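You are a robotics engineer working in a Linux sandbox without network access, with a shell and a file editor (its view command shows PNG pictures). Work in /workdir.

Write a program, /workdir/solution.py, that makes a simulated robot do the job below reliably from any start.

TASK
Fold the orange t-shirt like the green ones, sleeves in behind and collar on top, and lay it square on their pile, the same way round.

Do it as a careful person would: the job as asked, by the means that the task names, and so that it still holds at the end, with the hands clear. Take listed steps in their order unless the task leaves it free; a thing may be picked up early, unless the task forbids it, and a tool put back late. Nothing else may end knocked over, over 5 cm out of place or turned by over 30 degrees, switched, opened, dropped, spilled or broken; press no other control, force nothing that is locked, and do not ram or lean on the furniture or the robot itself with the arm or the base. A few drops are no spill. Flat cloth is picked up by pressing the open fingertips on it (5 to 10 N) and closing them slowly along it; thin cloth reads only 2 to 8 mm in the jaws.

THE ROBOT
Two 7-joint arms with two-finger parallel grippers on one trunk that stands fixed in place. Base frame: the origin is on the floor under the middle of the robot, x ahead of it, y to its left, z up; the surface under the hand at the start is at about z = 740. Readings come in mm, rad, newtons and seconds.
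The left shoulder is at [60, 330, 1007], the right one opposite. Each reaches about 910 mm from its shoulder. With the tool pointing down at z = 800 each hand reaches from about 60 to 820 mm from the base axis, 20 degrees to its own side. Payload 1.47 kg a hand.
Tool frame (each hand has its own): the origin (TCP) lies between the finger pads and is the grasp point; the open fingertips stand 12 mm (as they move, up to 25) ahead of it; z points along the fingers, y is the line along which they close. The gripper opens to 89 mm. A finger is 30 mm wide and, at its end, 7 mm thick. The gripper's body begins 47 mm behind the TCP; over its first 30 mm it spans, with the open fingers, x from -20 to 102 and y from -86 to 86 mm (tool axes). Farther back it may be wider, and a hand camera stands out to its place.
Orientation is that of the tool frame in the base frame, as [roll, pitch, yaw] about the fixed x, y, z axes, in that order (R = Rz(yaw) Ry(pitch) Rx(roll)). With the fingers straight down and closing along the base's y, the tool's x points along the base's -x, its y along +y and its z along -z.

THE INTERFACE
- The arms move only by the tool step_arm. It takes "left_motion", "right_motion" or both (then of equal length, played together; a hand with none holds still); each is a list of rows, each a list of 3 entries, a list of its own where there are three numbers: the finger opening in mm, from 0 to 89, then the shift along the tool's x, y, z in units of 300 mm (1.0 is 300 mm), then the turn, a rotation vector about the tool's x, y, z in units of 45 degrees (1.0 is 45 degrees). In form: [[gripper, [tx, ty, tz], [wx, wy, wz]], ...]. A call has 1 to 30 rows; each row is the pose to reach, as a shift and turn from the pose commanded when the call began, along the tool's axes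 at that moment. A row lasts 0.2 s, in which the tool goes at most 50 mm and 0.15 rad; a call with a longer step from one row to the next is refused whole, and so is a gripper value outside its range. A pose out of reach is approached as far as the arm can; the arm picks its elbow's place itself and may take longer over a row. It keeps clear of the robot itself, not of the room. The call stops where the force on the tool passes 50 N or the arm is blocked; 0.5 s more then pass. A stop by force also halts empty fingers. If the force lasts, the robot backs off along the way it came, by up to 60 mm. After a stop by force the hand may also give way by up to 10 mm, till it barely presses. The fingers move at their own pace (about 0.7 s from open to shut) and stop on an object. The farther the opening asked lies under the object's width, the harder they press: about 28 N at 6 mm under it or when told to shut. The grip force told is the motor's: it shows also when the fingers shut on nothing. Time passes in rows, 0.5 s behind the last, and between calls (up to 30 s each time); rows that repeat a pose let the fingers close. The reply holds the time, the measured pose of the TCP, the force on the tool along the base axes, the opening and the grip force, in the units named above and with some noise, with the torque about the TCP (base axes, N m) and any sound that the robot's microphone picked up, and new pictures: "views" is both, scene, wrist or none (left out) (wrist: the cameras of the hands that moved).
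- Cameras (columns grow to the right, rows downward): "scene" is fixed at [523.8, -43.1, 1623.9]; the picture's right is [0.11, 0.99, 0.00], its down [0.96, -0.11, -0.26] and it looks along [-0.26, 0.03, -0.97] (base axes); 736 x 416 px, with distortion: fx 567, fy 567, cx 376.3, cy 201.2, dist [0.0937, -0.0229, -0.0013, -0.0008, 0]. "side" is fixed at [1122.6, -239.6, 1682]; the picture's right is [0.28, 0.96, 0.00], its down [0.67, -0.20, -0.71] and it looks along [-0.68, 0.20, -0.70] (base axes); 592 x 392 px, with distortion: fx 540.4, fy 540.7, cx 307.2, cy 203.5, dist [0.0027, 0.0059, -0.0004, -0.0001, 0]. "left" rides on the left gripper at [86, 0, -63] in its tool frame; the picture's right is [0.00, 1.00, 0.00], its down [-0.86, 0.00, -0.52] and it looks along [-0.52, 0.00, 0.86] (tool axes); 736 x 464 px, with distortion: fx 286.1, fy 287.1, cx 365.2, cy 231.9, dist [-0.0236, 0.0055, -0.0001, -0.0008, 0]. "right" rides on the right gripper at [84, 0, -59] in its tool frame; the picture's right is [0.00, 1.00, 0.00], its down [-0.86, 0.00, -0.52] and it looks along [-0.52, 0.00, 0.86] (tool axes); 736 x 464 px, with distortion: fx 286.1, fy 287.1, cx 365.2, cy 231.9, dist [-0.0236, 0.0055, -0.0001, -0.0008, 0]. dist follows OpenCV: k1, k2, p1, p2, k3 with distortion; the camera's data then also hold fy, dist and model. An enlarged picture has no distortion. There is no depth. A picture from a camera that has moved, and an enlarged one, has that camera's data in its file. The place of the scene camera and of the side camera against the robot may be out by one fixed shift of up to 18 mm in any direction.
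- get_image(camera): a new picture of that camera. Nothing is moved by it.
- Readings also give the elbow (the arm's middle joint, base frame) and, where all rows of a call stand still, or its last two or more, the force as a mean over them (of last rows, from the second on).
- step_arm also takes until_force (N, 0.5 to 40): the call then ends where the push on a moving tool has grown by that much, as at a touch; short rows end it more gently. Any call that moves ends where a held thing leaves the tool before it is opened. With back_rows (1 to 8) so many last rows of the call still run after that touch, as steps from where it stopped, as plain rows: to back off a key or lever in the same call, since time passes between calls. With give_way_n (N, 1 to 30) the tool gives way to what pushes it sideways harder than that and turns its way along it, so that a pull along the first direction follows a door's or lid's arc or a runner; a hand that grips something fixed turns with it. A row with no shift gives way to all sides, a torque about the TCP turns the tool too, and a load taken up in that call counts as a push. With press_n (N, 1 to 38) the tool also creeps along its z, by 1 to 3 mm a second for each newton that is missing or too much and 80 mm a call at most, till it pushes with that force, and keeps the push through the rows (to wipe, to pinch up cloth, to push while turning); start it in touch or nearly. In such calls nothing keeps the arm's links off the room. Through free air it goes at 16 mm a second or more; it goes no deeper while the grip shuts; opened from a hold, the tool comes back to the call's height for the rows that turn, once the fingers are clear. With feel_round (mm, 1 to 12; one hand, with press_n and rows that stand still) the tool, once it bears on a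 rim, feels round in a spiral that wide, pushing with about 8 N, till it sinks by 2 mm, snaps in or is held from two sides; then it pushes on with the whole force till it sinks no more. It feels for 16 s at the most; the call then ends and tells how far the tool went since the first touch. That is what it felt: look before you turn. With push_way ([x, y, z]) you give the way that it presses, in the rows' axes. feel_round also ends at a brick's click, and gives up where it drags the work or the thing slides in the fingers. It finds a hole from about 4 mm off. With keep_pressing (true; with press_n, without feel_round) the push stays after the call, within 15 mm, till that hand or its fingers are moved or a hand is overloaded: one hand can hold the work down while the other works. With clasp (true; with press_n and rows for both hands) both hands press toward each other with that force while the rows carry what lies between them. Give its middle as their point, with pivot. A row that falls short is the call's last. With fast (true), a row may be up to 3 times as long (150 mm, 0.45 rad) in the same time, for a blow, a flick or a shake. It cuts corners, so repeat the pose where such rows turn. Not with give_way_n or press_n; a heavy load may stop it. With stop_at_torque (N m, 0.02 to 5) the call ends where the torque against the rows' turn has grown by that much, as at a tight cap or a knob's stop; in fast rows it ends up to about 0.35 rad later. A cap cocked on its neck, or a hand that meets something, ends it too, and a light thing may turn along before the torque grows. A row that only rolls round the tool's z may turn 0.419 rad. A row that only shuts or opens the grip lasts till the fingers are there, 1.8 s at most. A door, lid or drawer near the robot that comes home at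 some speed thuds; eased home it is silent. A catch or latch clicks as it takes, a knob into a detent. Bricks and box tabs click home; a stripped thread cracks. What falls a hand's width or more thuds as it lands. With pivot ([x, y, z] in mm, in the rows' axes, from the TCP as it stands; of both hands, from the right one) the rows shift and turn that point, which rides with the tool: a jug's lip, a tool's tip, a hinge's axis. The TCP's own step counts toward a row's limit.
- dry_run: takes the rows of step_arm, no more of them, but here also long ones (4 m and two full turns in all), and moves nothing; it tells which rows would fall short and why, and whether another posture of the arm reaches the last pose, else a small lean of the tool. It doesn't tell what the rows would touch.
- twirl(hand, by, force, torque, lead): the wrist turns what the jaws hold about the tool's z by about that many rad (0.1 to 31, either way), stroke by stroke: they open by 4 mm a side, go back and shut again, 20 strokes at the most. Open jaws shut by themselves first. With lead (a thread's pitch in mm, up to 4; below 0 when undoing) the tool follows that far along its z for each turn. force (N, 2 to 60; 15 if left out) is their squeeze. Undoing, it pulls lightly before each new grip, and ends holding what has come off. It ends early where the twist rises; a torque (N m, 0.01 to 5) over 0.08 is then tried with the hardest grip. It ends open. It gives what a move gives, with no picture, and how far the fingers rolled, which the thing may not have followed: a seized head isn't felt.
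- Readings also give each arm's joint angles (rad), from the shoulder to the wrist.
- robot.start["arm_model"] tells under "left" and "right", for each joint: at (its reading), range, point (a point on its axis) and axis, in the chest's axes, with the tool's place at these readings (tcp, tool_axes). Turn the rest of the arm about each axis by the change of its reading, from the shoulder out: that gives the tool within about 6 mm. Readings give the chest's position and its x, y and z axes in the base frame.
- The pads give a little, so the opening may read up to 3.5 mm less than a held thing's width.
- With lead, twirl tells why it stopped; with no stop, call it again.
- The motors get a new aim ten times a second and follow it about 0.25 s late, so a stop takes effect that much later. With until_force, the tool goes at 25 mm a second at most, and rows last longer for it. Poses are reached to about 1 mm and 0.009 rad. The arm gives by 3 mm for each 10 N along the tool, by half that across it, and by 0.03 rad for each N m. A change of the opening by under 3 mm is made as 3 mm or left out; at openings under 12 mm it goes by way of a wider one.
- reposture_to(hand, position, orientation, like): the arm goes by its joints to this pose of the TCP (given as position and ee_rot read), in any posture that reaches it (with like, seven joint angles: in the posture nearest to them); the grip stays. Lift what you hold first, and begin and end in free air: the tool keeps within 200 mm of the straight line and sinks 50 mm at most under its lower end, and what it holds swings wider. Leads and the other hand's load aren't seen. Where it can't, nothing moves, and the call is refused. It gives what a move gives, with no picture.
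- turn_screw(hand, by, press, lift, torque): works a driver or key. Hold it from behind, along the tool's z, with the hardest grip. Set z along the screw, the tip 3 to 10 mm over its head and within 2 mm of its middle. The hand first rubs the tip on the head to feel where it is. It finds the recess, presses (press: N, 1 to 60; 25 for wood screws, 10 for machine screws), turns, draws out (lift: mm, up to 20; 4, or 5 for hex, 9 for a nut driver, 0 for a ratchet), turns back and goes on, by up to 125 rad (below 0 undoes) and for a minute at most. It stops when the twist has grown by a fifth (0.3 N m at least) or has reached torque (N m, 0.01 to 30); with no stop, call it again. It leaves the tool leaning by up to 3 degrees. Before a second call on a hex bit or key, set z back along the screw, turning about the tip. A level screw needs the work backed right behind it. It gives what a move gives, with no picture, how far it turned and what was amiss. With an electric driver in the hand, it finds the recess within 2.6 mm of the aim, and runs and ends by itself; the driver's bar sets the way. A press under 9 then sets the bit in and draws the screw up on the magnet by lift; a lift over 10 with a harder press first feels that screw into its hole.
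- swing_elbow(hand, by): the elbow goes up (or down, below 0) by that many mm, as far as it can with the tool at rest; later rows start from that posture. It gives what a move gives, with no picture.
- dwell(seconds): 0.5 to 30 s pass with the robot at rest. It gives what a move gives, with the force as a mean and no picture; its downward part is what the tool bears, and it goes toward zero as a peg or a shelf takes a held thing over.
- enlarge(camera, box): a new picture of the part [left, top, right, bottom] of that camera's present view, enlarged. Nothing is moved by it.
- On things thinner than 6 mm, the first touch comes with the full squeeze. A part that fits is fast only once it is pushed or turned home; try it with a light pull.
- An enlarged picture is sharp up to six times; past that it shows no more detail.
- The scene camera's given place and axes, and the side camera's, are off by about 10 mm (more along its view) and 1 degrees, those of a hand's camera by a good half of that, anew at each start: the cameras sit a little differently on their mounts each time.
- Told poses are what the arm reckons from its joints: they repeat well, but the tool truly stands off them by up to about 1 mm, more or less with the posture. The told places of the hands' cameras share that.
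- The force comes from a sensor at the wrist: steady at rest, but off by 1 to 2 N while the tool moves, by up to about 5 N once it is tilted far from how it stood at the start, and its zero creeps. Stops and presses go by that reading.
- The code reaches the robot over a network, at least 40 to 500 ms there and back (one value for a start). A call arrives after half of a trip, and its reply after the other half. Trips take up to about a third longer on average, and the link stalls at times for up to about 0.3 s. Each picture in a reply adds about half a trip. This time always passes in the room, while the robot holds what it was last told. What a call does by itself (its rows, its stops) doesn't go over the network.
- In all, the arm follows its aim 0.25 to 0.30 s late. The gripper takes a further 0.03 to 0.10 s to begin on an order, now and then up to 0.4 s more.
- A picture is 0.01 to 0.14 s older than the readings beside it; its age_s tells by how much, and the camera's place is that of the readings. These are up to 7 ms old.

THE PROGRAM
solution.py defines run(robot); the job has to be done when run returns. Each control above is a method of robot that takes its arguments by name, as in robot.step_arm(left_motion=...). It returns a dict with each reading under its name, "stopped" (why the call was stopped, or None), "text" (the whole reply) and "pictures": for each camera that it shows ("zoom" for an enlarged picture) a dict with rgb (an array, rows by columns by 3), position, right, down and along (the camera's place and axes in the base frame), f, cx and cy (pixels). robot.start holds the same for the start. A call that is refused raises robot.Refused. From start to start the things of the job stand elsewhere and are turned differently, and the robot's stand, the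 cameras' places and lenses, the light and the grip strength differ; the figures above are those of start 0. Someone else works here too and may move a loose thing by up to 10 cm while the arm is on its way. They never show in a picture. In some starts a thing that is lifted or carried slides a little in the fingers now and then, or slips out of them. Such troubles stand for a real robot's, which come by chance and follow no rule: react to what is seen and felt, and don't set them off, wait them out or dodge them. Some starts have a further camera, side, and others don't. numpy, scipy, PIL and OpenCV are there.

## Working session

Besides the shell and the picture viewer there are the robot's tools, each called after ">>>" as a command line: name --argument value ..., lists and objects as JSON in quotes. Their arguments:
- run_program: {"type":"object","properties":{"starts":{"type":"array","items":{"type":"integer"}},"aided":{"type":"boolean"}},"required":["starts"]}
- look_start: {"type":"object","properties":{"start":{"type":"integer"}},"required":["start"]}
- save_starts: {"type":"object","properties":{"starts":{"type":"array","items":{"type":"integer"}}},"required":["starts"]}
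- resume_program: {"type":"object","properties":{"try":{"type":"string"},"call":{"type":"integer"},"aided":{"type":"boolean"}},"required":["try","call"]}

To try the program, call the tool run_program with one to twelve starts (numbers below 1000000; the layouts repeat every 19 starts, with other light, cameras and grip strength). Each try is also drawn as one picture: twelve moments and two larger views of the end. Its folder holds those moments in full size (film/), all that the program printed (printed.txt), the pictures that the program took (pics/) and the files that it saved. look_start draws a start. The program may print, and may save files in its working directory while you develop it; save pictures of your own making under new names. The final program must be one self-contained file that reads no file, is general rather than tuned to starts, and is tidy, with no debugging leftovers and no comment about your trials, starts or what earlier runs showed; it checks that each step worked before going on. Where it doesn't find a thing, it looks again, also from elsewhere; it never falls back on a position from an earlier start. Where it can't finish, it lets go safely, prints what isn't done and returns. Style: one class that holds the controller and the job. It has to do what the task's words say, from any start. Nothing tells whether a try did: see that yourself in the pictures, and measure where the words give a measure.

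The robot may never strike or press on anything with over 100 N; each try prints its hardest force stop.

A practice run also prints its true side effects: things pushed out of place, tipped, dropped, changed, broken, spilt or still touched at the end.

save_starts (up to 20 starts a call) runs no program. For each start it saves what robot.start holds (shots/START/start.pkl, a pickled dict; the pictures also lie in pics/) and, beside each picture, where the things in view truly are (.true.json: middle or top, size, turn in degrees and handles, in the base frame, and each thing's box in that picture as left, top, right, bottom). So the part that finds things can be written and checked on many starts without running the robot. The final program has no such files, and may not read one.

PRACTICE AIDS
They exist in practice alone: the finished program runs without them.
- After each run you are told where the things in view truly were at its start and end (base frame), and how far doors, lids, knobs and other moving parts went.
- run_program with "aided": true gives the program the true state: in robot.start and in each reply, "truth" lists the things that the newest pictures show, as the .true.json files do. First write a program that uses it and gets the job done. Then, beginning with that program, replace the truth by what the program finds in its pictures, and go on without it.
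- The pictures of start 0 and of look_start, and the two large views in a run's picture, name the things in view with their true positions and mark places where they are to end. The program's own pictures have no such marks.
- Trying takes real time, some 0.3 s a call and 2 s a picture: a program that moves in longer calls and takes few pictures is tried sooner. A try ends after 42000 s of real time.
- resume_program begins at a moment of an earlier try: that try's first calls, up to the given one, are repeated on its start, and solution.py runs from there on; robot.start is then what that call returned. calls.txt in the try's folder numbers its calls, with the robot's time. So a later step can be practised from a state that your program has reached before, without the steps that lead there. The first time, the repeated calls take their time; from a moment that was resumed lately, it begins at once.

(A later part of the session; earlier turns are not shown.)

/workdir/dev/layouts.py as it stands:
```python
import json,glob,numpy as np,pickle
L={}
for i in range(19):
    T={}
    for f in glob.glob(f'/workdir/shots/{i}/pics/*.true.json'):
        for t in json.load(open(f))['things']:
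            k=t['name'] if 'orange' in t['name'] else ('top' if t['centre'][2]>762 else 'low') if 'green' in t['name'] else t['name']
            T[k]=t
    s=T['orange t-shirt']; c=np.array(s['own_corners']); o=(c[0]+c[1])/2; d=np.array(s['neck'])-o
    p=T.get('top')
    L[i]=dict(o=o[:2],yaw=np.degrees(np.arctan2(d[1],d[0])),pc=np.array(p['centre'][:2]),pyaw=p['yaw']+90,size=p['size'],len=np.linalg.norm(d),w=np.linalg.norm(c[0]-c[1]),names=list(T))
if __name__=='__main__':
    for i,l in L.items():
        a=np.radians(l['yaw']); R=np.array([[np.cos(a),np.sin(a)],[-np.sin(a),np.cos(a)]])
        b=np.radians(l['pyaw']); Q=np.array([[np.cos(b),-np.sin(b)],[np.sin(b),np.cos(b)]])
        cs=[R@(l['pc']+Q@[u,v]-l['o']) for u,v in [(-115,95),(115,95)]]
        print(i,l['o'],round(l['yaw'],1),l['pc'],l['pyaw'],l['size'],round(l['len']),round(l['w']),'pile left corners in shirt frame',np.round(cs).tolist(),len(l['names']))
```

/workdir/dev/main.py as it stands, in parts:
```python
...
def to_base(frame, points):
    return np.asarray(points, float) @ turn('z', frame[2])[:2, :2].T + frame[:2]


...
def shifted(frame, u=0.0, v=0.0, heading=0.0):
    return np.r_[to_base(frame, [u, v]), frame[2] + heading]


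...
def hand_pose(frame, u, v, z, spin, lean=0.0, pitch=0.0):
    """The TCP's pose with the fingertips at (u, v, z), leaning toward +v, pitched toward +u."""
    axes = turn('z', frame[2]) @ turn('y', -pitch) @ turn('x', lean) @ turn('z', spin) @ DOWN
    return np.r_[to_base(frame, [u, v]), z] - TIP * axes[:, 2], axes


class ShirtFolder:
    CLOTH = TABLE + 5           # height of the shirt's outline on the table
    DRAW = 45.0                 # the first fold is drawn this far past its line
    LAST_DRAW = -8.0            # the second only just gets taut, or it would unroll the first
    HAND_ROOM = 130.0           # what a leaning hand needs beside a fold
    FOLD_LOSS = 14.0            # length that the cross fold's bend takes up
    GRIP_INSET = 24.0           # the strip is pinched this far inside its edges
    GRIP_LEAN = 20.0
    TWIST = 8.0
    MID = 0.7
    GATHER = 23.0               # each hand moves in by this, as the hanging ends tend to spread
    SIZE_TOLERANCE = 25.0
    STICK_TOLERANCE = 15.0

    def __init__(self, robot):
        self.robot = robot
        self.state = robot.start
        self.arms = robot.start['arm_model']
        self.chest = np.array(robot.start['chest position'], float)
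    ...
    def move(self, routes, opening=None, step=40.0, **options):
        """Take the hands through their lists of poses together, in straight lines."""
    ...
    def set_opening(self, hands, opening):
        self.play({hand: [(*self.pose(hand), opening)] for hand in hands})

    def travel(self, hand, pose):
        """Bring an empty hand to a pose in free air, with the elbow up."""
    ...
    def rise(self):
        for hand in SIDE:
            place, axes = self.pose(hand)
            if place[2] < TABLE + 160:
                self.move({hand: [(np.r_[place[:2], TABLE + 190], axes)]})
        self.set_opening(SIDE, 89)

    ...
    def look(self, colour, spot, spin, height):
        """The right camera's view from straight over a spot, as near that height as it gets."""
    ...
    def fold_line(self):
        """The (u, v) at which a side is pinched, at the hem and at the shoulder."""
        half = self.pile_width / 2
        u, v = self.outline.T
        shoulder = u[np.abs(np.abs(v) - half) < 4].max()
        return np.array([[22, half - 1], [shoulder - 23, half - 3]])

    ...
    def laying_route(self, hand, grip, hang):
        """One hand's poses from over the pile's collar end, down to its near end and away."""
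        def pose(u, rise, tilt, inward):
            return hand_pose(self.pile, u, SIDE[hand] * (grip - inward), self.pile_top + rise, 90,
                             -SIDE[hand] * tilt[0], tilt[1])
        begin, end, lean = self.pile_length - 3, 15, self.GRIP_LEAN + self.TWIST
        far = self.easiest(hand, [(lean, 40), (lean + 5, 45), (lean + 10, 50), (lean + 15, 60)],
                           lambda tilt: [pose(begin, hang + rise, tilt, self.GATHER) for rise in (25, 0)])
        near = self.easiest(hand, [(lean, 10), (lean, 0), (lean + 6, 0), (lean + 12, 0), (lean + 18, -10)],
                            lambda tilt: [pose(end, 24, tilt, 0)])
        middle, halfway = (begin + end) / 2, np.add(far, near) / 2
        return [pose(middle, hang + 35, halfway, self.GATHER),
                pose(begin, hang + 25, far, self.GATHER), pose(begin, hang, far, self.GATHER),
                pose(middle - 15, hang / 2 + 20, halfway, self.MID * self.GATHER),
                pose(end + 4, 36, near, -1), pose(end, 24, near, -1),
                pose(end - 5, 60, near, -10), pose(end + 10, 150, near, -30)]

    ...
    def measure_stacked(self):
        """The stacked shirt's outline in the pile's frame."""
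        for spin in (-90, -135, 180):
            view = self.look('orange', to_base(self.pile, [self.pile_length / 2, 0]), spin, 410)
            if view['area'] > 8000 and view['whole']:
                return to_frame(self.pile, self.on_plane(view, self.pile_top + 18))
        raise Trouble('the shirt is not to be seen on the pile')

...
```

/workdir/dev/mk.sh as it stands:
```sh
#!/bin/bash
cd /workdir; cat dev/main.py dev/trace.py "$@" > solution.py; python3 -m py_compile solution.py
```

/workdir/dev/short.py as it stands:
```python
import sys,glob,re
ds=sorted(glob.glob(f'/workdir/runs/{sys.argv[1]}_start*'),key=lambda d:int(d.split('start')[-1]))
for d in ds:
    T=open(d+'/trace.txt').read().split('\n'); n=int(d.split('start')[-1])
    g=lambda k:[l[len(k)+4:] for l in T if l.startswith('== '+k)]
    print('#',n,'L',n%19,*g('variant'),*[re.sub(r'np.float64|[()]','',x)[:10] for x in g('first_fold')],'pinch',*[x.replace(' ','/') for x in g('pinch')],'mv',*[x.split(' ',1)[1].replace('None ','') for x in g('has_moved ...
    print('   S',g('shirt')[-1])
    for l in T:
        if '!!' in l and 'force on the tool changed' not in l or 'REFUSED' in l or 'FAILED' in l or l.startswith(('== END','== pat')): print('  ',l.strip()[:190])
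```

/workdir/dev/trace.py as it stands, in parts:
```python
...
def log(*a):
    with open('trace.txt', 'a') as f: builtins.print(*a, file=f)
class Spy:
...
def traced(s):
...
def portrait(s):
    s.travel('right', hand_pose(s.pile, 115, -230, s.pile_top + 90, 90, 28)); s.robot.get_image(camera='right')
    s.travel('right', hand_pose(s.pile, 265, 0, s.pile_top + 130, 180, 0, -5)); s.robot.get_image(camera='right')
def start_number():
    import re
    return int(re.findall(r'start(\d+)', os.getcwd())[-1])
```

>>> run_program --starts '[7612,1912,3812,5712,7603,1903,3803,5703,7609,1909,3809,5709]' --aided true

```text
start 7612: the program ran to its end; ended at 178 s after 80 calls; force stops 0; side effects: none; picture: runs/017_start7612/film.png
truly, at the start (base frame, mm): orange t-shirt middle [518.0, 140.0, 742.0], its own corners (two of the hem, then the upper outer ends) [[251.0, 240.0, 742.0], [338.0, -82.0, 742.0], [694.0, -74.0, 743.0], [562.0, 413.0, 743.0]], the middle of its top edge [714.0, 193.0, 742.0], 100% lying open; folded green t-shirt middle [383.0, -262.0, 771.0], turned -101.0 degrees; folded green t-shirt middle [393.0, -264.0, 750.0], turned -104.0 degrees
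truly, at the end (base frame, mm): orange t-shirt middle [366.0, -258.0, 798.0], its own corners (two of the hem, then the upper outer ends) [[455.0, -223.0, 786.0], [430.0, -288.0, 785.0], [432.0, -215.0, 795.0], [439.0, -305.0, 799.0]], the middle of its top edge [479.0, -290.0, 783.0], 26% lying open; folded green t-shirt middle [383.0, -262.0, 771.0], turned -101.0 degrees; folded green t-shirt middle [393.0, -264.0, 750.0], turned -104.0 degrees
The orange shirt lies folded on the pile.

start 1912: the program ran to its end; ended at 207 s after 87 calls; force stops 0; side effects: none; picture: runs/017_start1912/film.png
truly, at the start (base frame, mm): orange t-shirt middle [518.0, 140.0, 742.0], its own corners (two of the hem, then the upper outer ends) [[251.0, 240.0, 742.0], [338.0, -82.0, 742.0], [694.0, -74.0, 743.0], [562.0, 413.0, 743.0]], the middle of its top edge [714.0, 193.0, 742.0], 100% lying open; folded green t-shirt middle [383.0, -262.0, 771.0], turned -101.0 degrees; folded green t-shirt middle [393.0, -264.0, 750.0], turned -104.0 degrees
truly, at the end (base frame, mm): orange t-shirt middle [373.0, -265.0, 798.0], its own corners (two of the hem, then the upper outer ends) [[457.0, -254.0, 785.0], [438.0, -342.0, 791.0], [442.0, -285.0, 783.0], [432.0, -302.0, 791.0]], the middle of its top edge [483.0, -284.0, 783.0], 27% lying open; folded green t-shirt middle [383.0, -262.0, 771.0], turned -101.0 degrees; folded green t-shirt middle [393.0, -264.0, 750.0], turned -104.0 degrees
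The orange shirt lies folded on the pile.

start 3812: the program ran to its end; ended at 178 s after 85 calls; force stops 0; side effects: none; picture: runs/017_start3812/film.png
truly, at the start (base frame, mm): orange t-shirt middle [518.0, 140.0, 742.0], its own corners (two of the hem, then the upper outer ends) [[251.0, 240.0, 742.0], [338.0, -82.0, 742.0], [694.0, -74.0, 743.0], [562.0, 413.0, 743.0]], the middle of its top edge [714.0, 193.0, 742.0], 100% lying open; folded green t-shirt middle [383.0, -262.0, 771.0], turned -101.0 degrees; folded green t-shirt middle [393.0, -264.0, 750.0], turned -104.0 degrees
truly, at the end (base frame, mm): orange t-shirt middle [368.0, -259.0, 799.0], its own corners (two of the hem, then the upper outer ends) [[455.0, -239.0, 788.0], [442.0, -279.0, 788.0], [429.0, -253.0, 790.0], [438.0, -297.0, 794.0]], the middle of its top edge [480.0, -282.0, 783.0], 27% lying open; folded green t-shirt middle [383.0, -263.0, 771.0], turned -101.0 degrees; folded green t-shirt middle [393.0, -264.0, 750.0], turned -104.0 degrees
The orange shirt lies folded on the pile.

start 5712: the program ran to its end; ended at 174 s after 78 calls; force stops 0; side effects: none; picture: runs/017_start5712/film.png
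truly, at the start (base frame, mm): orange t-shirt middle [518.0, 140.0, 742.0], its own corners (two of the hem, then the upper outer ends) [[251.0, 240.0, 742.0], [338.0, -82.0, 742.0], [694.0, -74.0, 743.0], [562.0, 413.0, 743.0]], the middle of its top edge [714.0, 193.0, 742.0], 100% lying open; folded green t-shirt middle [383.0, -262.0, 771.0], turned -101.0 degrees; folded green t-shirt middle [393.0, -264.0, 750.0], turned -104.0 degrees
truly, at the end (base frame, mm): orange t-shirt middle [367.0, -264.0, 796.0], its own corners (two of the hem, then the upper outer ends) [[454.0, -248.0, 792.0], [434.0, -315.0, 791.0], [436.0, -253.0, 793.0], [439.0, -310.0, 805.0]], the middle of its top edge [481.0, -291.0, 783.0], 28% lying open; folded green t-shirt middle [383.0, -262.0, 771.0], turned -101.0 degrees; folded green t-shirt middle [393.0, -264.0, 750.0], turned -104.0 degrees
The orange shirt lies folded on the pile.

start 7603: the program ran to its end; ended at 165 s after 80 calls; force stops 0; side effects: none; picture: runs/017_start7603/film.png
truly, at the start (base frame, mm): orange t-shirt middle [460.0, -63.0, 742.0], its own corners (two of the hem, then the upper outer ends) [[222.0, 94.0, 742.0], [236.0, -239.0, 742.0], [586.0, -310.0, 743.0], [564.0, 195.0, 743.0]], the middle of its top edge [663.0, -54.0, 742.0], 100% lying open; folded green t-shirt middle [417.0, -433.0, 771.0], turned -109.0 degrees; folded green t-shirt middle [426.0, -431.0, 750.0], turned -112.0 degrees
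truly, at the end (base frame, mm): orange t-shirt middle [405.0, -428.0, 797.0], its own corners (two of the hem, then the upper outer ends) [[494.0, -425.0, 786.0], [453.0, -491.0, 788.0], [486.0, -406.0, 800.0], [458.0, -470.0, 784.0]], the middle of its top edge [513.0, -474.0, 783.0], 28% lying open; folded green t-shirt middle [417.0, -433.0, 771.0], turned -109.0 degrees; folded green t-shirt middle [426.0, -431.0, 750.0], turned -112.0 degrees
The orange shirt lies folded on the pile.

start 1903: the program ran to its end; ended at 173 s after 78 calls; force stops 0; side effects: none; picture: runs/017_start1903/film.png
truly, at the start (base frame, mm): orange t-shirt middle [460.0, -63.0, 742.0], its own corners (two of the hem, then the upper outer ends) [[222.0, 94.0, 742.0], [236.0, -239.0, 742.0], [586.0, -310.0, 743.0], [564.0, 195.0, 743.0]], the middle of its top edge [663.0, -54.0, 742.0], 100% lying open; folded green t-shirt middle [417.0, -433.0, 771.0], turned -109.0 degrees; folded green t-shirt middle [426.0, -431.0, 750.0], turned -112.0 degrees
truly, at the end (base frame, mm): orange t-shirt middle [404.0, -430.0, 800.0], its own corners (two of the hem, then the upper outer ends) [[466.0, -417.0, 791.0], [454.0, -502.0, 788.0], [468.0, -428.0, 808.0], [470.0, -414.0, 807.0]], the middle of its top edge [514.0, -463.0, 790.0], 27% lying open; folded green t-shirt middle [417.0, -433.0, 771.0], turned -109.0 degrees; folded green t-shirt middle [426.0, -431.0, 750.0], turned -112.0 degrees
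The orange shirt lies folded on the pile.

start 3803: the program ran to its end; ended at 169 s after 80 calls; force stops 0; side effects: none; picture: runs/017_start3803/film.png
truly, at the start (base frame, mm): orange t-shirt middle [460.0, -63.0, 742.0], its own corners (two of the hem, then the upper outer ends) [[222.0, 94.0, 742.0], [236.0, -239.0, 742.0], [586.0, -310.0, 743.0], [564.0, 195.0, 743.0]], the middle of its top edge [663.0, -54.0, 742.0], 100% lying open; folded green t-shirt middle [417.0, -433.0, 771.0], turned -109.0 degrees; folded green t-shirt middle [426.0, -431.0, 750.0], turned -112.0 degrees
truly, at the end (base frame, mm): orange t-shirt middle [402.0, -428.0, 798.0], its own corners (two of the hem, then the upper outer ends) [[481.0, -417.0, 783.0], [464.0, -478.0, 785.0], [480.0, -407.0, 807.0], [441.0, -454.0, 798.0]], the middle of its top edge [508.0, -463.0, 783.0], 27% lying open; folded green t-shirt middle [417.0, -433.0, 771.0], turned -109.0 degrees; folded green t-shirt middle [426.0, -431.0, 750.0], turned -112.0 degrees
The orange shirt lies folded on the pile.

start 5703: the program ran to its end; ended at 177 s after 78 calls; force stops 0; side effects: none; picture: runs/017_start5703/film.png
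truly, at the start (base frame, mm): orange t-shirt middle [460.0, -63.0, 742.0], its own corners (two of the hem, then the upper outer ends) [[222.0, 94.0, 742.0], [236.0, -239.0, 742.0], [586.0, -310.0, 743.0], [564.0, 195.0, 743.0]], the middle of its top edge [663.0, -54.0, 742.0], 100% lying open; folded green t-shirt middle [417.0, -433.0, 771.0], turned -109.0 degrees; folded green t-shirt middle [426.0, -431.0, 750.0], turned -112.0 degrees
truly, at the end (base frame, mm): orange t-shirt middle [403.0, -429.0, 799.0], its own corners (two of the hem, then the upper outer ends) [[483.0, -425.0, 783.0], [462.0, -483.0, 787.0], [478.0, -403.0, 801.0], [448.0, -474.0, 800.0]], the middle of its top edge [513.0, -469.0, 783.0], 27% lying open; folded green t-shirt middle [417.0, -433.0, 771.0], turned -109.0 degrees; folded green t-shirt middle [426.0, -431.0, 750.0], turned -112.0 degrees
The orange shirt lies folded on the pile.

start 7609: the program ran to its end; ended at 197 s after 94 calls; force stops 0; side effects: none; picture: runs/017_start7609/film.png
truly, at the start (base frame, mm): orange t-shirt middle [483.0, 163.0, 742.0], its own corners (two of the hem, then the upper outer ends) [[240.0, 313.0, 742.0], [264.0, -20.0, 742.0], [616.0, -80.0, 743.0], [579.0, 423.0, 743.0]], the middle of its top edge [685.0, 178.0, 742.0], 100% lying open; folded green t-shirt middle [433.0, -343.0, 771.0], turned -109.0 degrees; folded green t-shirt middle [442.0, -341.0, 750.0], turned -111.0 degrees
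truly, at the end (base frame, mm): orange t-shirt middle [422.0, -337.0, 798.0], its own corners (two of the hem, then the upper outer ends) [[506.0, -337.0, 788.0], [482.0, -357.0, 786.0], [494.0, -326.0, 795.0], [488.0, -393.0, 789.0]], the middle of its top edge [527.0, -381.0, 783.0], 27% lying open; folded green t-shirt middle [433.0, -343.0, 771.0], turned -109.0 degrees; folded green t-shirt middle [442.0, -341.0, 750.0], turned -111.0 degrees
The orange shirt lies folded on the pile.

start 1909: the program ran to its end; ended at 163 s after 80 calls; force stops 0; side effects: none; picture: runs/017_start1909/film.png
truly, at the start (base frame, mm): orange t-shirt middle [483.0, 163.0, 742.0], its own corners (two of the hem, then the upper outer ends) [[240.0, 313.0, 742.0], [264.0, -20.0, 742.0], [616.0, -80.0, 743.0], [579.0, 423.0, 743.0]], the middle of its top edge [685.0, 178.0, 742.0], 100% lying open; folded green t-shirt middle [433.0, -343.0, 771.0], turned -109.0 degrees; folded green t-shirt middle [442.0, -341.0, 750.0], turned -111.0 degrees
truly, at the end (base frame, mm): orange t-shirt middle [424.0, -339.0, 797.0], its own corners (two of the hem, then the upper outer ends) [[518.0, -322.0, 786.0], [492.0, -380.0, 785.0], [488.0, -325.0, 797.0], [493.0, -373.0, 793.0]], the middle of its top edge [530.0, -378.0, 783.0], 28% lying open; folded green t-shirt middle [433.0, -343.0, 771.0], turned -109.0 degrees; folded green t-shirt middle [442.0, -341.0, 750.0], turned -111.0 degrees
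The orange shirt lies folded on the pile.

start 3809: the program ran to its end; ended at 170 s after 80 calls; force stops 0; side effects: none; picture: runs/017_start3809/film.png
truly, at the start (base frame, mm): orange t-shirt middle [483.0, 164.0, 742.0], its own corners (two of the hem, then the upper outer ends) [[240.0, 313.0, 742.0], [264.0, -19.0, 742.0], [616.0, -80.0, 743.0], [579.0, 424.0, 743.0]], the middle of its top edge [685.0, 179.0, 742.0], 100% lying open; folded green t-shirt middle [433.0, -343.0, 771.0], turned -109.0 degrees; folded green t-shirt middle [442.0, -341.0, 750.0], turned -111.0 degrees
truly, at the end (base frame, mm): orange t-shirt middle [420.0, -339.0, 797.0], its own corners (two of the hem, then the upper outer ends) [[492.0, -352.0, 784.0], [493.0, -381.0, 787.0], [500.0, -311.0, 792.0], [481.0, -392.0, 801.0]], the middle of its top edge [534.0, -372.0, 783.0], 28% lying open; folded green t-shirt middle [433.0, -343.0, 771.0], turned -109.0 degrees; folded green t-shirt middle [442.0, -341.0, 750.0], turned -111.0 degrees
The orange shirt lies folded on the pile.

start 5709: the program ran to its end; ended at 170 s after 78 calls; force stops 0; side effects: none; picture: runs/017_start5709/film.png
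truly, at the start (base frame, mm): orange t-shirt middle [483.0, 164.0, 742.0], its own corners (two of the hem, then the upper outer ends) [[240.0, 313.0, 742.0], [264.0, -19.0, 742.0], [616.0, -80.0, 743.0], [579.0, 424.0, 743.0]], the middle of its top edge [685.0, 179.0, 742.0], 100% lying open; folded green t-shirt middle [433.0, -343.0, 771.0], turned -109.0 degrees; folded green t-shirt middle [442.0, -341.0, 750.0], turned -111.0 degrees
truly, at the end (base frame, mm): orange t-shirt middle [424.0, -341.0, 797.0], its own corners (two of the hem, then the upper outer ends) [[499.0, -332.0, 788.0], [501.0, -398.0, 783.0], [488.0, -338.0, 794.0], [473.0, -396.0, 803.0]], the middle of its top edge [535.0, -368.0, 783.0], 29% lying open; folded green t-shirt middle [433.0, -343.0, 771.0], turned -109.0 degrees; folded green t-shirt middle [442.0, -341.0, 750.0], turned -111.0 degrees
The orange shirt lies folded on the pile.
```

```bash
cd /workdir; python3 dev/short.py 017 | sed 's/ tilt .*//; s/np.float64//g' | cut -c1-190; python3 dev/tops.py 017 -3
```

```text
# 1903 L 3 32 8 0.7 1, 58.0526 pinch 4.8/4.8 5.8/5.8 7.7/8.0 mv 739 1.0 782 0.75 872 0.92 167 1.0
   S [226. -12.   3.] 85/-86 88/-83 85/-79 87/-79 u -1..448 own 8,7|5,-23|343,40|341,53 neck [433.  -1.] top 768
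   == END  81/-85 82/-87 85/-89 88/-92 88/-95 87/-95 u -9..224 own 154,30|168,-55|159,20|157,34 neck [213.   0.] top 826
# 1909 L 9 32 8 0.7 -1, 129.69 pinch 4.2/2.7 5.7/4.9 6.5/7.6 mv 788 0.6 684 1.0 918 0.93 155 1.0
   S [259.  10.   4.] 90/-87 87/-84 90/-81 92/-83 u -3..445 own 4,26|6,-17|351,76|344,-42 neck [434.   3.] top 763
   == END  82/-88 86/-88 92/-87 100/-90 101/-94 102/-95 u -6..225 own 188,45|180,-18|160,33|179,-11 neck [216.  -5.] top 817
# 1912 L 12 32 8 0.7 -1, 23.040 pinch 4.0/4.0 5.0/5.0 7.6/7.6 mv 547 0.76 676 1.0 884 0.82 0 
   S [302.  51.  14.] 86/-85 82/-82 85/-79 85/-80 u -5..447 own 1,18|7,-13|334,76|343,-51 neck [432.  -4.] top 764
   == END  80/-84 83/-89 89/-97 96/-102 98/-107 96/-103 u -7..226 own 183,21|181,-73|174,-14|167,-33 neck [214.  -6.] top 825
   == pat (-1, (174.7742683053231), (-95.36781923394135))
   == END  80/-84 83/-87 90/-93 96/-97 99/-100 97/-95 u -7..225 own 184,21|181,-69|175,-12|168,-31 neck [215.  -4.] top 826
# 3803 L 3 32 14 0.7 1, 58.3067 pinch 4.8/4.8 4.8/5.6 7.7/8.0 mv 705 1.0 808 0.76 904 0.91 150 1.0
   S [223.  -7.   3.] 87/-85 86/-86 87/-81 87/-84 u -3..448 own 8,16|6,-20|348,62|348,-15 neck [435.  -5.] top 763
   == END  85/-86 88/-86 90/-86 95/-91 95/-93 90/-88 u -10..223 own 169,35|171,-28|165,44|142,-12 neck [209.  -1.] top 823
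# 3809 L 9 32 14 0.7 -1, 131.67 pinch 4.8/3.5 5.1/4.8 6.4/7.2 mv 741 0.64 686 1.0 913 0.92 138 1.0
   S [263.   5.   4.] 93/-87 89/-86 88/-83 89/-85 u -3..447 own -2,32|2,-10|345,78|339,-53 neck [432.   2.] top 762
   == END  83/-87 86/-86 90/-90 96/-93 100/-92 100/-90 u -7..226 own 170,9|179,-18|165,51|171,-32 neck [216.   3.] top 818
# 3812 L 12 32 14 0.7 -1, 22.077 pinch 4.4/4.4 4.8/6.1 6.5/6.8 mv 545 0.77 669 1.0 879 0.92 83 0.92
   S [299.  49.  15.] 88/-91 86/-85 87/-82 89/-82 u -2..447 own 5,27|2,-22|330,56|342,-37 neck [432.  -1.] top 767
   == END  83/-85 84/-89 87/-91 89/-102 88/-101 85/-90 u -9..226 own 179,33|174,-8|157,16|172,-27 neck [212.  -5.] top 822
   == pat (-1, (154.45985543579096), (-94.9006945959742))
   == END  83/-86 84/-89 87/-89 89/-88 89/-88 86/-86 u -10..227 own 180,34|174,-7|157,16|173,-26 neck [212.  -4.] top 822
# 5703 L 3 23 14 0.7 1, 57.7624 pinch 4.8/4.8 5.1/4.8 7.5/6.8 mv 742 1.0 755 0.76 842 0.95 176 1.0
   S [221.  -7.   3.] 84/-87 86/-87 88/-82 89/-80 u -2..447 own 10,18|5,-18|345,27|333,-46 neck [434.  -2.] top 765
   == END  81/-86 85/-87 86/-89 91/-91 93/-89 92/-87 u -10..225 own 173,26|171,-35|162,46|155,-31 neck [215.  -7.] top 820
# 5709 L 9 23 14 0.7 -1, 132.44 pinch 5.3/3.7 4.4/5.3 6.0/6.9 mv 727 0.61 675 1.0 845 0.9 200 1.0
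   S [261.  11.   3.] 92/-86 91/-85 91/-84 91/-85 u -1..446 own 4,47|5,-8|347,73|339,-57 neck [432.   3.] top 762
   == END  85/-87 85/-89 91/-92 97/-96 99/-98 100/-97 u -5..227 own 170,31|192,-31|162,22|165,-38 neck [215.   8.] top 817
# 5712 L 12 23 14 0.7 -1, 22.077 pinch 4.8/4.3 5.3/4.8 6.7/7.7 mv 541 0.76 672 1.0 842 0.95 47 1.0
   S [301.  50.  14.] 87/-82 87/-82 88/-78 91/-80 u -3..447 own 3,18|7,-11|348,-6|346,-54 neck [432.   5.] top 772
   == END  83/-86 85/-89 88/-95 94/-99 98/-100 96/-99 u -10..226 own 180,26|172,-43|163,18|176,-37 neck [214. -11.] top 816
# 7603 L 3 23 8 1.0 1, 59.8632 pinch 4.3/4.3 4.3/5.2 7.6/8.0 mv 688 1.0 827 0.75 943 0.88 200 1.0
   S [224. -18.   4.] 89/-84 86/-84 85/-83 86/-84 u -3..447 own 6,19|5,-15|348,71|345,-8 neck [435.  -6.] top 762
   == END  86/-85 90/-86 94/-89 100/-95 102/-97 99/-97 u -7..228 own 184,31|165,-44|170,47|163,-23 neck [217. -10.] top 821
# 7609 L 9 23 8 1.0 -1, 131.78 pinch 4.8/4.1 4.4/5.1 4.8/6.8 mv 731 0.64 681 1.0 886 0.78 167 1.0
   S [261.  15.   3.] 84/-84 84/-83 84/-78 87/-80 u -3..446 own 2,14|4,-12|344,80|344,-63 neck [432.  -1.] top 765
   == END  78/-85 82/-85 91/-83 101/-85 102/-88 96/-87 u -6..223 own 177,30|162,3|162,36|178,-29 neck [212.  -5.] top 821
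   == pat (1, (161.325576978518), (94.14136822580579))
   == END  79/-85 81/-85 89/-84 92/-85 98/-89 95/-89 u -7..223 own 177,28|161,3|163,35|178,-31 neck [212.  -8.] top 822
   == pat (1, (179.2410919757959), (94.14136822580579))
   == END  78/-85 81/-85 89/-84 91/-85 99/-89 95/-89 u -6..223 own 178,28|161,2|163,35|178,-31 neck [212.  -8.] top 822
# 7612 L 12 23 8 1.0 -1, 23.405 pinch 5.2/4.3 4.9/5.5 6.4/8.1 mv 558 0.75 675 1.0 895 0.8 101 1.0
   S [298.  53.  15.] 84/-84 82/-81 86/-79 87/-82 u -2..446 own 7,14|6,-8|334,54|351,-49 neck [434.  -3.] top 765
   == END  80/-77 83/-80 87/-84 92/-85 91/-88 89/-88 u -12..224 own 177,50|164,-18|153,54|176,-34 neck [213. -12.] top 821
```

View /workdir/viz/a.png

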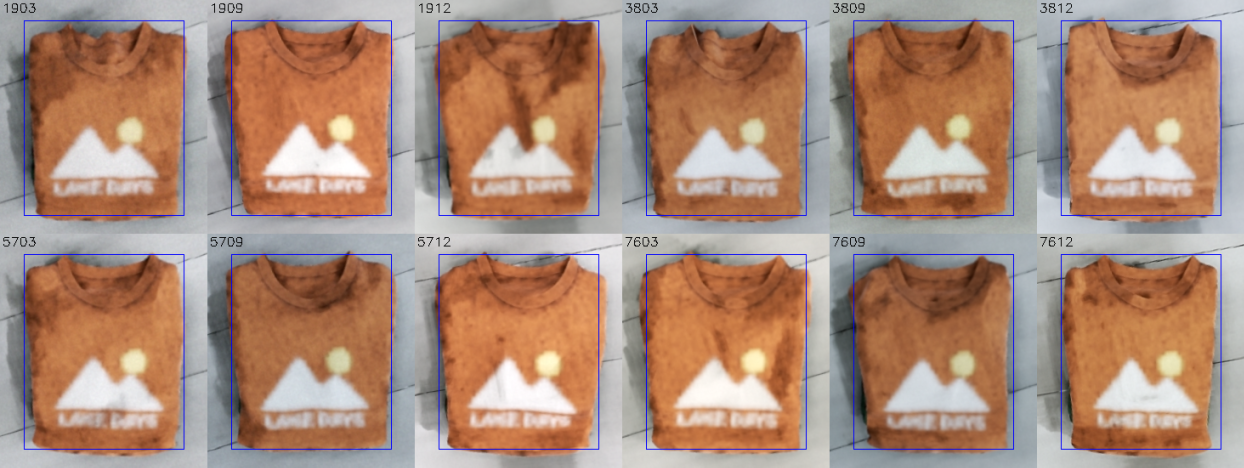

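```bash
cd /workdir && python3 - <<'E'
import glob,re
mx=[]
for f in glob.glob('runs/017_start*/trace.txt'):
    for l in open(f):
        for m in re.findall(r'F\[([^\]]*)\]',l):
            mx.append(max(abs(int(x)) for x in m.split()))
print('max force',sorted(mx)[-8:])
s=open('dev/main.py').read()
def rep(a,b):
    global s
    assert s.count(a)>=1,a
    s=s.replace(a,b)
rep("    GRIP_LEAN = 20.0\n    TWIST = 8.0\n    MID = 0.7\n","    GRIP_LEAN = 20.0\n    LAY_LEAN = 33.0\n")
rep("self.MID * self.GATHER","0.7 * self.GATHER")
rep("GATHER = 23.0","GATHER = 26.0")
rep("self.pile_length - 3, 15, self.GRIP_LEAN + self.TWIST","self.pile_length, 19, self.LAY_LEAN")
rep("[(lean, 40), (lean + 5, 45), (lean + 10, 50), (lean + 15, 60)]","[(lean, 40), (lean, 47), (lean + 5, 52), (lean + 10, 60)]")
rep("[(lean, 10), (lean, 0), (lean + 6, 0), (lean + 12, 0), (lean + 18, -10)]","[(lean, 10), (lean, 0), (lean + 6, 0), (lean + 12, -10)]")
rep("[[22, half - 1], [shoulder - 23, half - 3]]","[[22, half + 0.5], [shoulder - 23, half - 2.5]]")
open('dev/main.py','w').write(s)
open('dev/t5.py','w').write('''
def stereo(s, tag):
    for v in (-60, 60):
        s.look('orange', to_base(s.pile, [s.pile_length / 2, v]), s.pile[2] - 90, 330)
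    t = s.robot.truth.get('orange'); log('== END', tag, t and t['top_z'])
def press(s):
    for u, v, spin in ((15, -42, 180), (15, 42, 180), (130, 0, 180)):
        at = lambda rise: hand_pose(s.pile, u, v, s.pile_top + rise, spin)
        s.travel('right', at(110)); s.move({'right': [at(55)]}, opening=45)
        s.move({'right': [at(0)]}, step=5, until_force=5); s.move({'right': [at(110)]}, step=20)
    s.rise()
def run(robot):
    k = start_number() // 1900 % 8
    spy = Spy(robot); s = traced(ShirtFolder(spy)); log('== variant', k)
    count = {'carry': 0, 'pile': 0}
    if k == 0:
        fl = s.fold_line
        def fold_line():
            s.shirt = shifted(s.shirt, 40, -50, 8); return fl()
        s.fold_line = fold_line
    if k in (1, 2):
        st = s.stack
        def stack():
            log('== END true pile', s.pile); s.pile = shifted(s.pile, *[(-30, 50, 10), (60, -20, -8)][k - 1]); return st()
        s.stack = stack
    if k in (3, 4, 5):
        when, hand, share = {3: (1, 'left', 0.5), 4: (3, 'left', 0.95), 5: (6, 'left', 0.4)}[k]
        ca, pl = s.carry, s.play
        def carry(routes, step):
            count['carry'] += 1
            if count['carry'] != when: return ca(routes, step)
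            def play(paths, **o):
                s.play = pl
                pl({h: p[:int(len(p) * share)] for h, p in paths.items()}, **o)
                s.set_opening([hand], 40); s.set_opening([hand], 40); s.set_opening([hand], 0)
                return False
            s.play = play
            return ca(routes, step)
        s.carry = carry
    s.run()
    if k >= 6:
        stereo(s, 'before'); press(s); stereo(s, 'after'); s.measure_stacked()
    portrait(s)
''')
E
python3 dev/plan.py | cut -d'|' -f2 | sort | uniq -c; dev/mk.sh dev/t5.py
```

```text
max force [12, 13, 14, 14, 14, 14, 15, 16]
      2  l(33,40):0 l(33,0):0 r(33,40):0 r(33,10):0 [0, 0]
      1  l(33,40):0 l(33,10):0 r(33,40):0 r(33,0):0 [0, 0]
      8  l(33,40):0 l(33,10):0 r(33,40):0 r(33,10):0 [0, 0]
      1  l(33,40):0 l(33,10):0 r(33,40):0 r(45,-10):0 [0, 0]
      1  l(33,47):0 l(33,0):0 r(33,40):0 r(33,10):0 [0, 0]
      1  l(33,47):0 l(33,10):0 r(33,40):0 r(33,10):0 [0, 0]
      1  l(38,52):0 l(33,10):0 r(33,40):0 r(33,0):0 [0, 0]
      3  l(38,52):0 l(33,10):0 r(33,40):0 r(33,10):0 [0, 0]
      1  l(43,60):0 l(33,10):0 r(33,40):0 r(33,10):0 [0, 0]
```

>>> run_program --starts '[15201,17102,19004,20907,22807,24707,11405,13306,11415,13308]' --aided true

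```text
start 15201: the program ran to its end; ended at 184 s after 86 calls; force stops 0; side effects: none; picture: runs/018_start15201/film.png
truly, at the start (base frame, mm): orange t-shirt middle [507.0, 124.0, 742.0], its own corners (two of the hem, then the upper outer ends) [[257.0, 261.0, 742.0], [297.0, -69.0, 742.0], [651.0, -113.0, 743.0], [589.0, 388.0, 743.0]], the middle of its top edge [708.0, 148.0, 742.0], 100% lying open; folded green t-shirt middle [430.0, -374.0, 771.0], turned -109.0 degrees; folded green t-shirt middle [439.0, -372.0, 750.0], turned -111.0 degrees
truly, at the end (base frame, mm): orange t-shirt middle [421.0, -373.0, 800.0], its own corners (two of the hem, then the upper outer ends) [[493.0, -373.0, 783.0], [480.0, -433.0, 783.0], [479.0, -374.0, 806.0], [472.0, -356.0, 804.0]], the middle of its top edge [529.0, -400.0, 783.0], 28% lying open; folded green t-shirt middle [430.0, -374.0, 771.0], turned -109.0 degrees; folded green t-shirt middle [439.0, -372.0, 750.0], turned -111.0 degrees
The orange shirt lies folded on the pile.

start 17102: the program ran to its end; ended at 170 s after 80 calls; force stops 0; side effects: none; picture: runs/018_start17102/film.png
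truly, at the start (base frame, mm): orange t-shirt middle [498.0, 31.0, 742.0], its own corners (two of the hem, then the upper outer ends) [[285.0, 220.0, 742.0], [250.0, -111.0, 742.0], [586.0, -232.0, 743.0], [638.0, 270.0, 743.0]], the middle of its top edge [700.0, 9.0, 742.0], 100% lying open; folded green t-shirt middle [386.0, -438.0, 771.0], turned -79.0 degrees; folded green t-shirt middle [397.0, -426.0, 750.0], turned -81.0 degrees
truly, at the end (base frame, mm): orange t-shirt middle [329.0, -378.0, 788.0], its own corners (two of the hem, then the upper outer ends) [[373.0, -323.0, 742.0], [428.0, -382.0, 789.0], [361.0, -347.0, 792.0], [407.0, -354.0, 791.0]], the middle of its top edge [443.0, -337.0, 785.0], 26% lying open; folded green t-shirt middle [386.0, -438.0, 771.0], turned -79.0 degrees; folded green t-shirt middle [397.0, -426.0, 750.0], turned -81.0 degrees
The orange shirt lies folded on the pile.

start 19004: the program ran to its end; ended at 198 s after 92 calls; force stops 0; side effects: none; picture: runs/018_start19004/film.png
truly, at the start (base frame, mm): orange t-shirt middle [478.0, 26.0, 742.0], its own corners (two of the hem, then the upper outer ends) [[229.0, 164.0, 742.0], [268.0, -167.0, 742.0], [622.0, -211.0, 743.0], [562.0, 290.0, 742.0]], the middle of its top edge [680.0, 50.0, 742.0], 100% lying open; folded green t-shirt middle [405.0, -422.0, 771.0], turned -104.0 degrees; folded green t-shirt middle [414.0, -422.0, 750.0], turned -106.0 degrees
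truly, at the end (base frame, mm): orange t-shirt middle [396.0, -415.0, 795.0], its own corners (two of the hem, then the upper outer ends) [[496.0, -393.0, 788.0], [463.0, -469.0, 790.0], [461.0, -385.0, 798.0], [455.0, -440.0, 788.0]], the middle of its top edge [509.0, -453.0, 783.0], 29% lying open; folded green t-shirt middle [405.0, -422.0, 771.0], turned -104.0 degrees; folded green t-shirt middle [414.0, -422.0, 750.0], turned -106.0 degrees
The orange shirt lies folded on the pile.

start 20907: the program ran to its end; ended at 228 s after 113 calls; force stops 0; side effects: none; picture: runs/018_start20907/film.png
truly, at the start (base frame, mm): orange t-shirt middle [470.0, 41.0, 742.0], its own corners (two of the hem, then the upper outer ends) [[230.0, 195.0, 742.0], [248.0, -137.0, 742.0], [598.0, -205.0, 743.0], [571.0, 299.0, 743.0]], the middle of its top edge [673.0, 52.0, 742.0], 100% lying open; folded green t-shirt middle [387.0, -375.0, 771.0], turned -80.0 degrees; folded green t-shirt middle [398.0, -363.0, 750.0], turned -83.0 degrees
truly, at the end (base frame, mm): orange t-shirt middle [486.0, -16.0, 750.0], its own corners (two of the hem, then the upper outer ends) [[267.0, 19.0, 758.0], [260.0, -138.0, 753.0], [607.0, -95.0, 742.0], [594.0, -70.0, 756.0]], the middle of its top edge [684.0, 5.0, 742.0], 48% lying open; folded green t-shirt middle [387.0, -375.0, 771.0], turned -80.0 degrees; folded green t-shirt middle [398.0, -363.0, 750.0], turned -83.0 degrees
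Stopped: a side of the shirt does not stay folded in. Not done: fold in the second side, lay it square on the pile.

start 22807: the program ran to its end; ended at 157 s after 77 calls; force stops 0; side effects: none; picture: runs/018_start22807/film.png
truly, at the start (base frame, mm): orange t-shirt middle [470.0, 42.0, 742.0], its own corners (two of the hem, then the upper outer ends) [[230.0, 196.0, 742.0], [248.0, -137.0, 742.0], [598.0, -204.0, 743.0], [571.0, 300.0, 743.0]], the middle of its top edge [673.0, 52.0, 742.0], 100% lying open; folded green t-shirt middle [387.0, -375.0, 771.0], turned -80.0 degrees; folded green t-shirt middle [398.0, -363.0, 750.0], turned -83.0 degrees
truly, at the end (base frame, mm): orange t-shirt middle [371.0, -419.0, 810.0], its own corners (two of the hem, then the upper outer ends) [[369.0, -342.0, 784.0], [382.0, -422.0, 783.0], [382.0, -381.0, 783.0], [393.0, -402.0, 792.0]], the middle of its top edge [429.0, -374.0, 783.0], 20% lying open; folded green t-shirt middle [387.0, -375.0, 771.0], turned -80.0 degrees; folded green t-shirt middle [398.0, -363.0, 750.0], turned -83.0 degrees
Stopped: the shirt did not get to the pile in both hands. Not done: lay it square on the pile.

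start 24707: the program ran to its end; ended at 162 s after 77 calls; force stops 0; side effects: none; picture: runs/018_start24707/film.png
truly, at the start (base frame, mm): orange t-shirt middle [470.0, 41.0, 742.0], its own corners (two of the hem, then the upper outer ends) [[230.0, 195.0, 742.0], [248.0, -137.0, 742.0], [598.0, -205.0, 743.0], [571.0, 299.0, 743.0]], the middle of its top edge [673.0, 52.0, 742.0], 100% lying open; folded green t-shirt middle [387.0, -375.0, 771.0], turned -80.0 degrees; folded green t-shirt middle [398.0, -363.0, 750.0], turned -83.0 degrees
truly, at the end (base frame, mm): orange t-shirt middle [452.0, -7.0, 764.0], its own corners (two of the hem, then the upper outer ends) [[337.0, 13.0, 742.0], [352.0, -34.0, 742.0], [470.0, 62.0, 741.0], [477.0, -72.0, 746.0]], the middle of its top edge [574.0, -16.0, 742.0], 28% lying open; folded green t-shirt middle [387.0, -375.0, 771.0], turned -80.0 degrees; folded green t-shirt middle [398.0, -363.0, 750.0], turned -83.0 degrees
Stopped: the shirt did not get to the pile in both hands. Not done: lay it square on the pile.

start 11405: the program ran to its end; ended at 233 s after 110 calls; force stops 0; side effects: none; picture: runs/018_start11405/film.png
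truly, at the start (base frame, mm): orange t-shirt middle [469.0, 1.0, 742.0], its own corners (two of the hem, then the upper outer ends) [[222.0, 143.0, 742.0], [256.0, -188.0, 742.0], [609.0, -239.0, 743.0], [558.0, 263.0, 743.0]], the middle of its top edge [671.0, 21.0, 742.0], 100% lying open; folded green t-shirt middle [442.0, -404.0, 771.0], turned -104.0 degrees; folded green t-shirt middle [452.0, -405.0, 750.0], turned -107.0 degrees
truly, at the end (base frame, mm): orange t-shirt middle [435.0, -397.0, 797.0], its own corners (two of the hem, then the upper outer ends) [[539.0, -338.0, 798.0], [490.0, -424.0, 783.0], [497.0, -370.0, 794.0], [498.0, -405.0, 783.0]], the middle of its top edge [548.0, -420.0, 783.0], 27% lying open; folded green t-shirt middle [442.0, -404.0, 771.0], turned -104.0 degrees; folded green t-shirt middle [452.0, -405.0, 750.0], turned -107.0 degrees
The orange shirt lies folded on the pile.

start 13306: the program ran to its end; ended at 217 s after 110 calls; force stops 0; side effects: none; picture: runs/018_start13306/film.png
truly, at the start (base frame, mm): orange t-shirt middle [481.0, 5.0, 742.0], its own corners (two of the hem, then the upper outer ends) [[224.0, 129.0, 742.0], [282.0, -199.0, 742.0], [638.0, -223.0, 743.0], [549.0, 274.0, 743.0]], the middle of its top edge [681.0, 41.0, 742.0], 100% lying open; folded green t-shirt middle [376.0, -467.0, 771.0], turned -87.0 degrees; folded green t-shirt middle [387.0, -461.0, 750.0], turned -90.0 degrees
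truly, at the end (base frame, mm): orange t-shirt middle [363.0, -467.0, 795.0], its own corners (two of the hem, then the upper outer ends) [[439.0, -416.0, 783.0], [454.0, -546.0, 791.0], [406.0, -427.0, 799.0], [411.0, -413.0, 805.0]], the middle of its top edge [483.0, -463.0, 783.0], 29% lying open; folded green t-shirt middle [376.0, -467.0, 771.0], turned -87.0 degrees; folded green t-shirt middle [387.0, -461.0, 750.0], turned -90.0 degrees
The orange shirt lies folded on the pile.

start 11415: the program ran to its end; ended at 219 s after 103 calls; force stops 0; side effects: none; picture: runs/018_start11415/film.png
truly, at the start (base frame, mm): orange t-shirt middle [472.0, -11.0, 742.0], its own corners (two of the hem, then the upper outer ends) [[225.0, 131.0, 742.0], [259.0, -200.0, 742.0], [612.0, -251.0, 743.0], [561.0, 251.0, 743.0]], the middle of its top edge [674.0, 9.0, 742.0], 100% lying open; folded green t-shirt middle [418.0, -399.0, 771.0], turned -54.0 degrees; folded green t-shirt middle [422.0, -393.0, 750.0], turned -57.0 degrees
truly, at the end (base frame, mm): orange t-shirt middle [411.0, -408.0, 796.0], its own corners (two of the hem, then the upper outer ends) [[445.0, -336.0, 793.0], [492.0, -384.0, 787.0], [450.0, -335.0, 801.0], [456.0, -372.0, 803.0]], the middle of its top edge [507.0, -344.0, 783.0], 29% lying open; folded green t-shirt middle [418.0, -399.0, 771.0], turned -54.0 degrees; folded green t-shirt middle [422.0, -393.0, 750.0], turned -57.0 degrees
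The orange shirt lies folded on the pile.

start 13308: the program ran to its end; ended at 222 s after 103 calls; force stops 0; side effects: none; picture: runs/018_start13308/film.png
truly, at the start (base frame, mm): orange t-shirt middle [453.0, 33.0, 742.0], its own corners (two of the hem, then the upper outer ends) [[205.0, 174.0, 742.0], [241.0, -157.0, 742.0], [594.0, -206.0, 743.0], [540.0, 296.0, 743.0]], the middle of its top edge [655.0, 54.0, 742.0], 100% lying open; folded green t-shirt middle [445.0, -377.0, 771.0], turned -116.0 degrees; folded green t-shirt middle [454.0, -373.0, 750.0], turned -118.0 degrees
truly, at the end (base frame, mm): orange t-shirt middle [435.0, -377.0, 795.0], its own corners (two of the hem, then the upper outer ends) [[504.0, -366.0, 783.0], [503.0, -445.0, 784.0], [505.0, -374.0, 790.0], [479.0, -438.0, 801.0]], the middle of its top edge [545.0, -421.0, 783.0], 29% lying open; folded green t-shirt middle [445.0, -377.0, 771.0], turned -116.0 degrees; folded green t-shirt middle [454.0, -373.0, 750.0], turned -118.0 degrees
The orange shirt lies folded on the pile.
```

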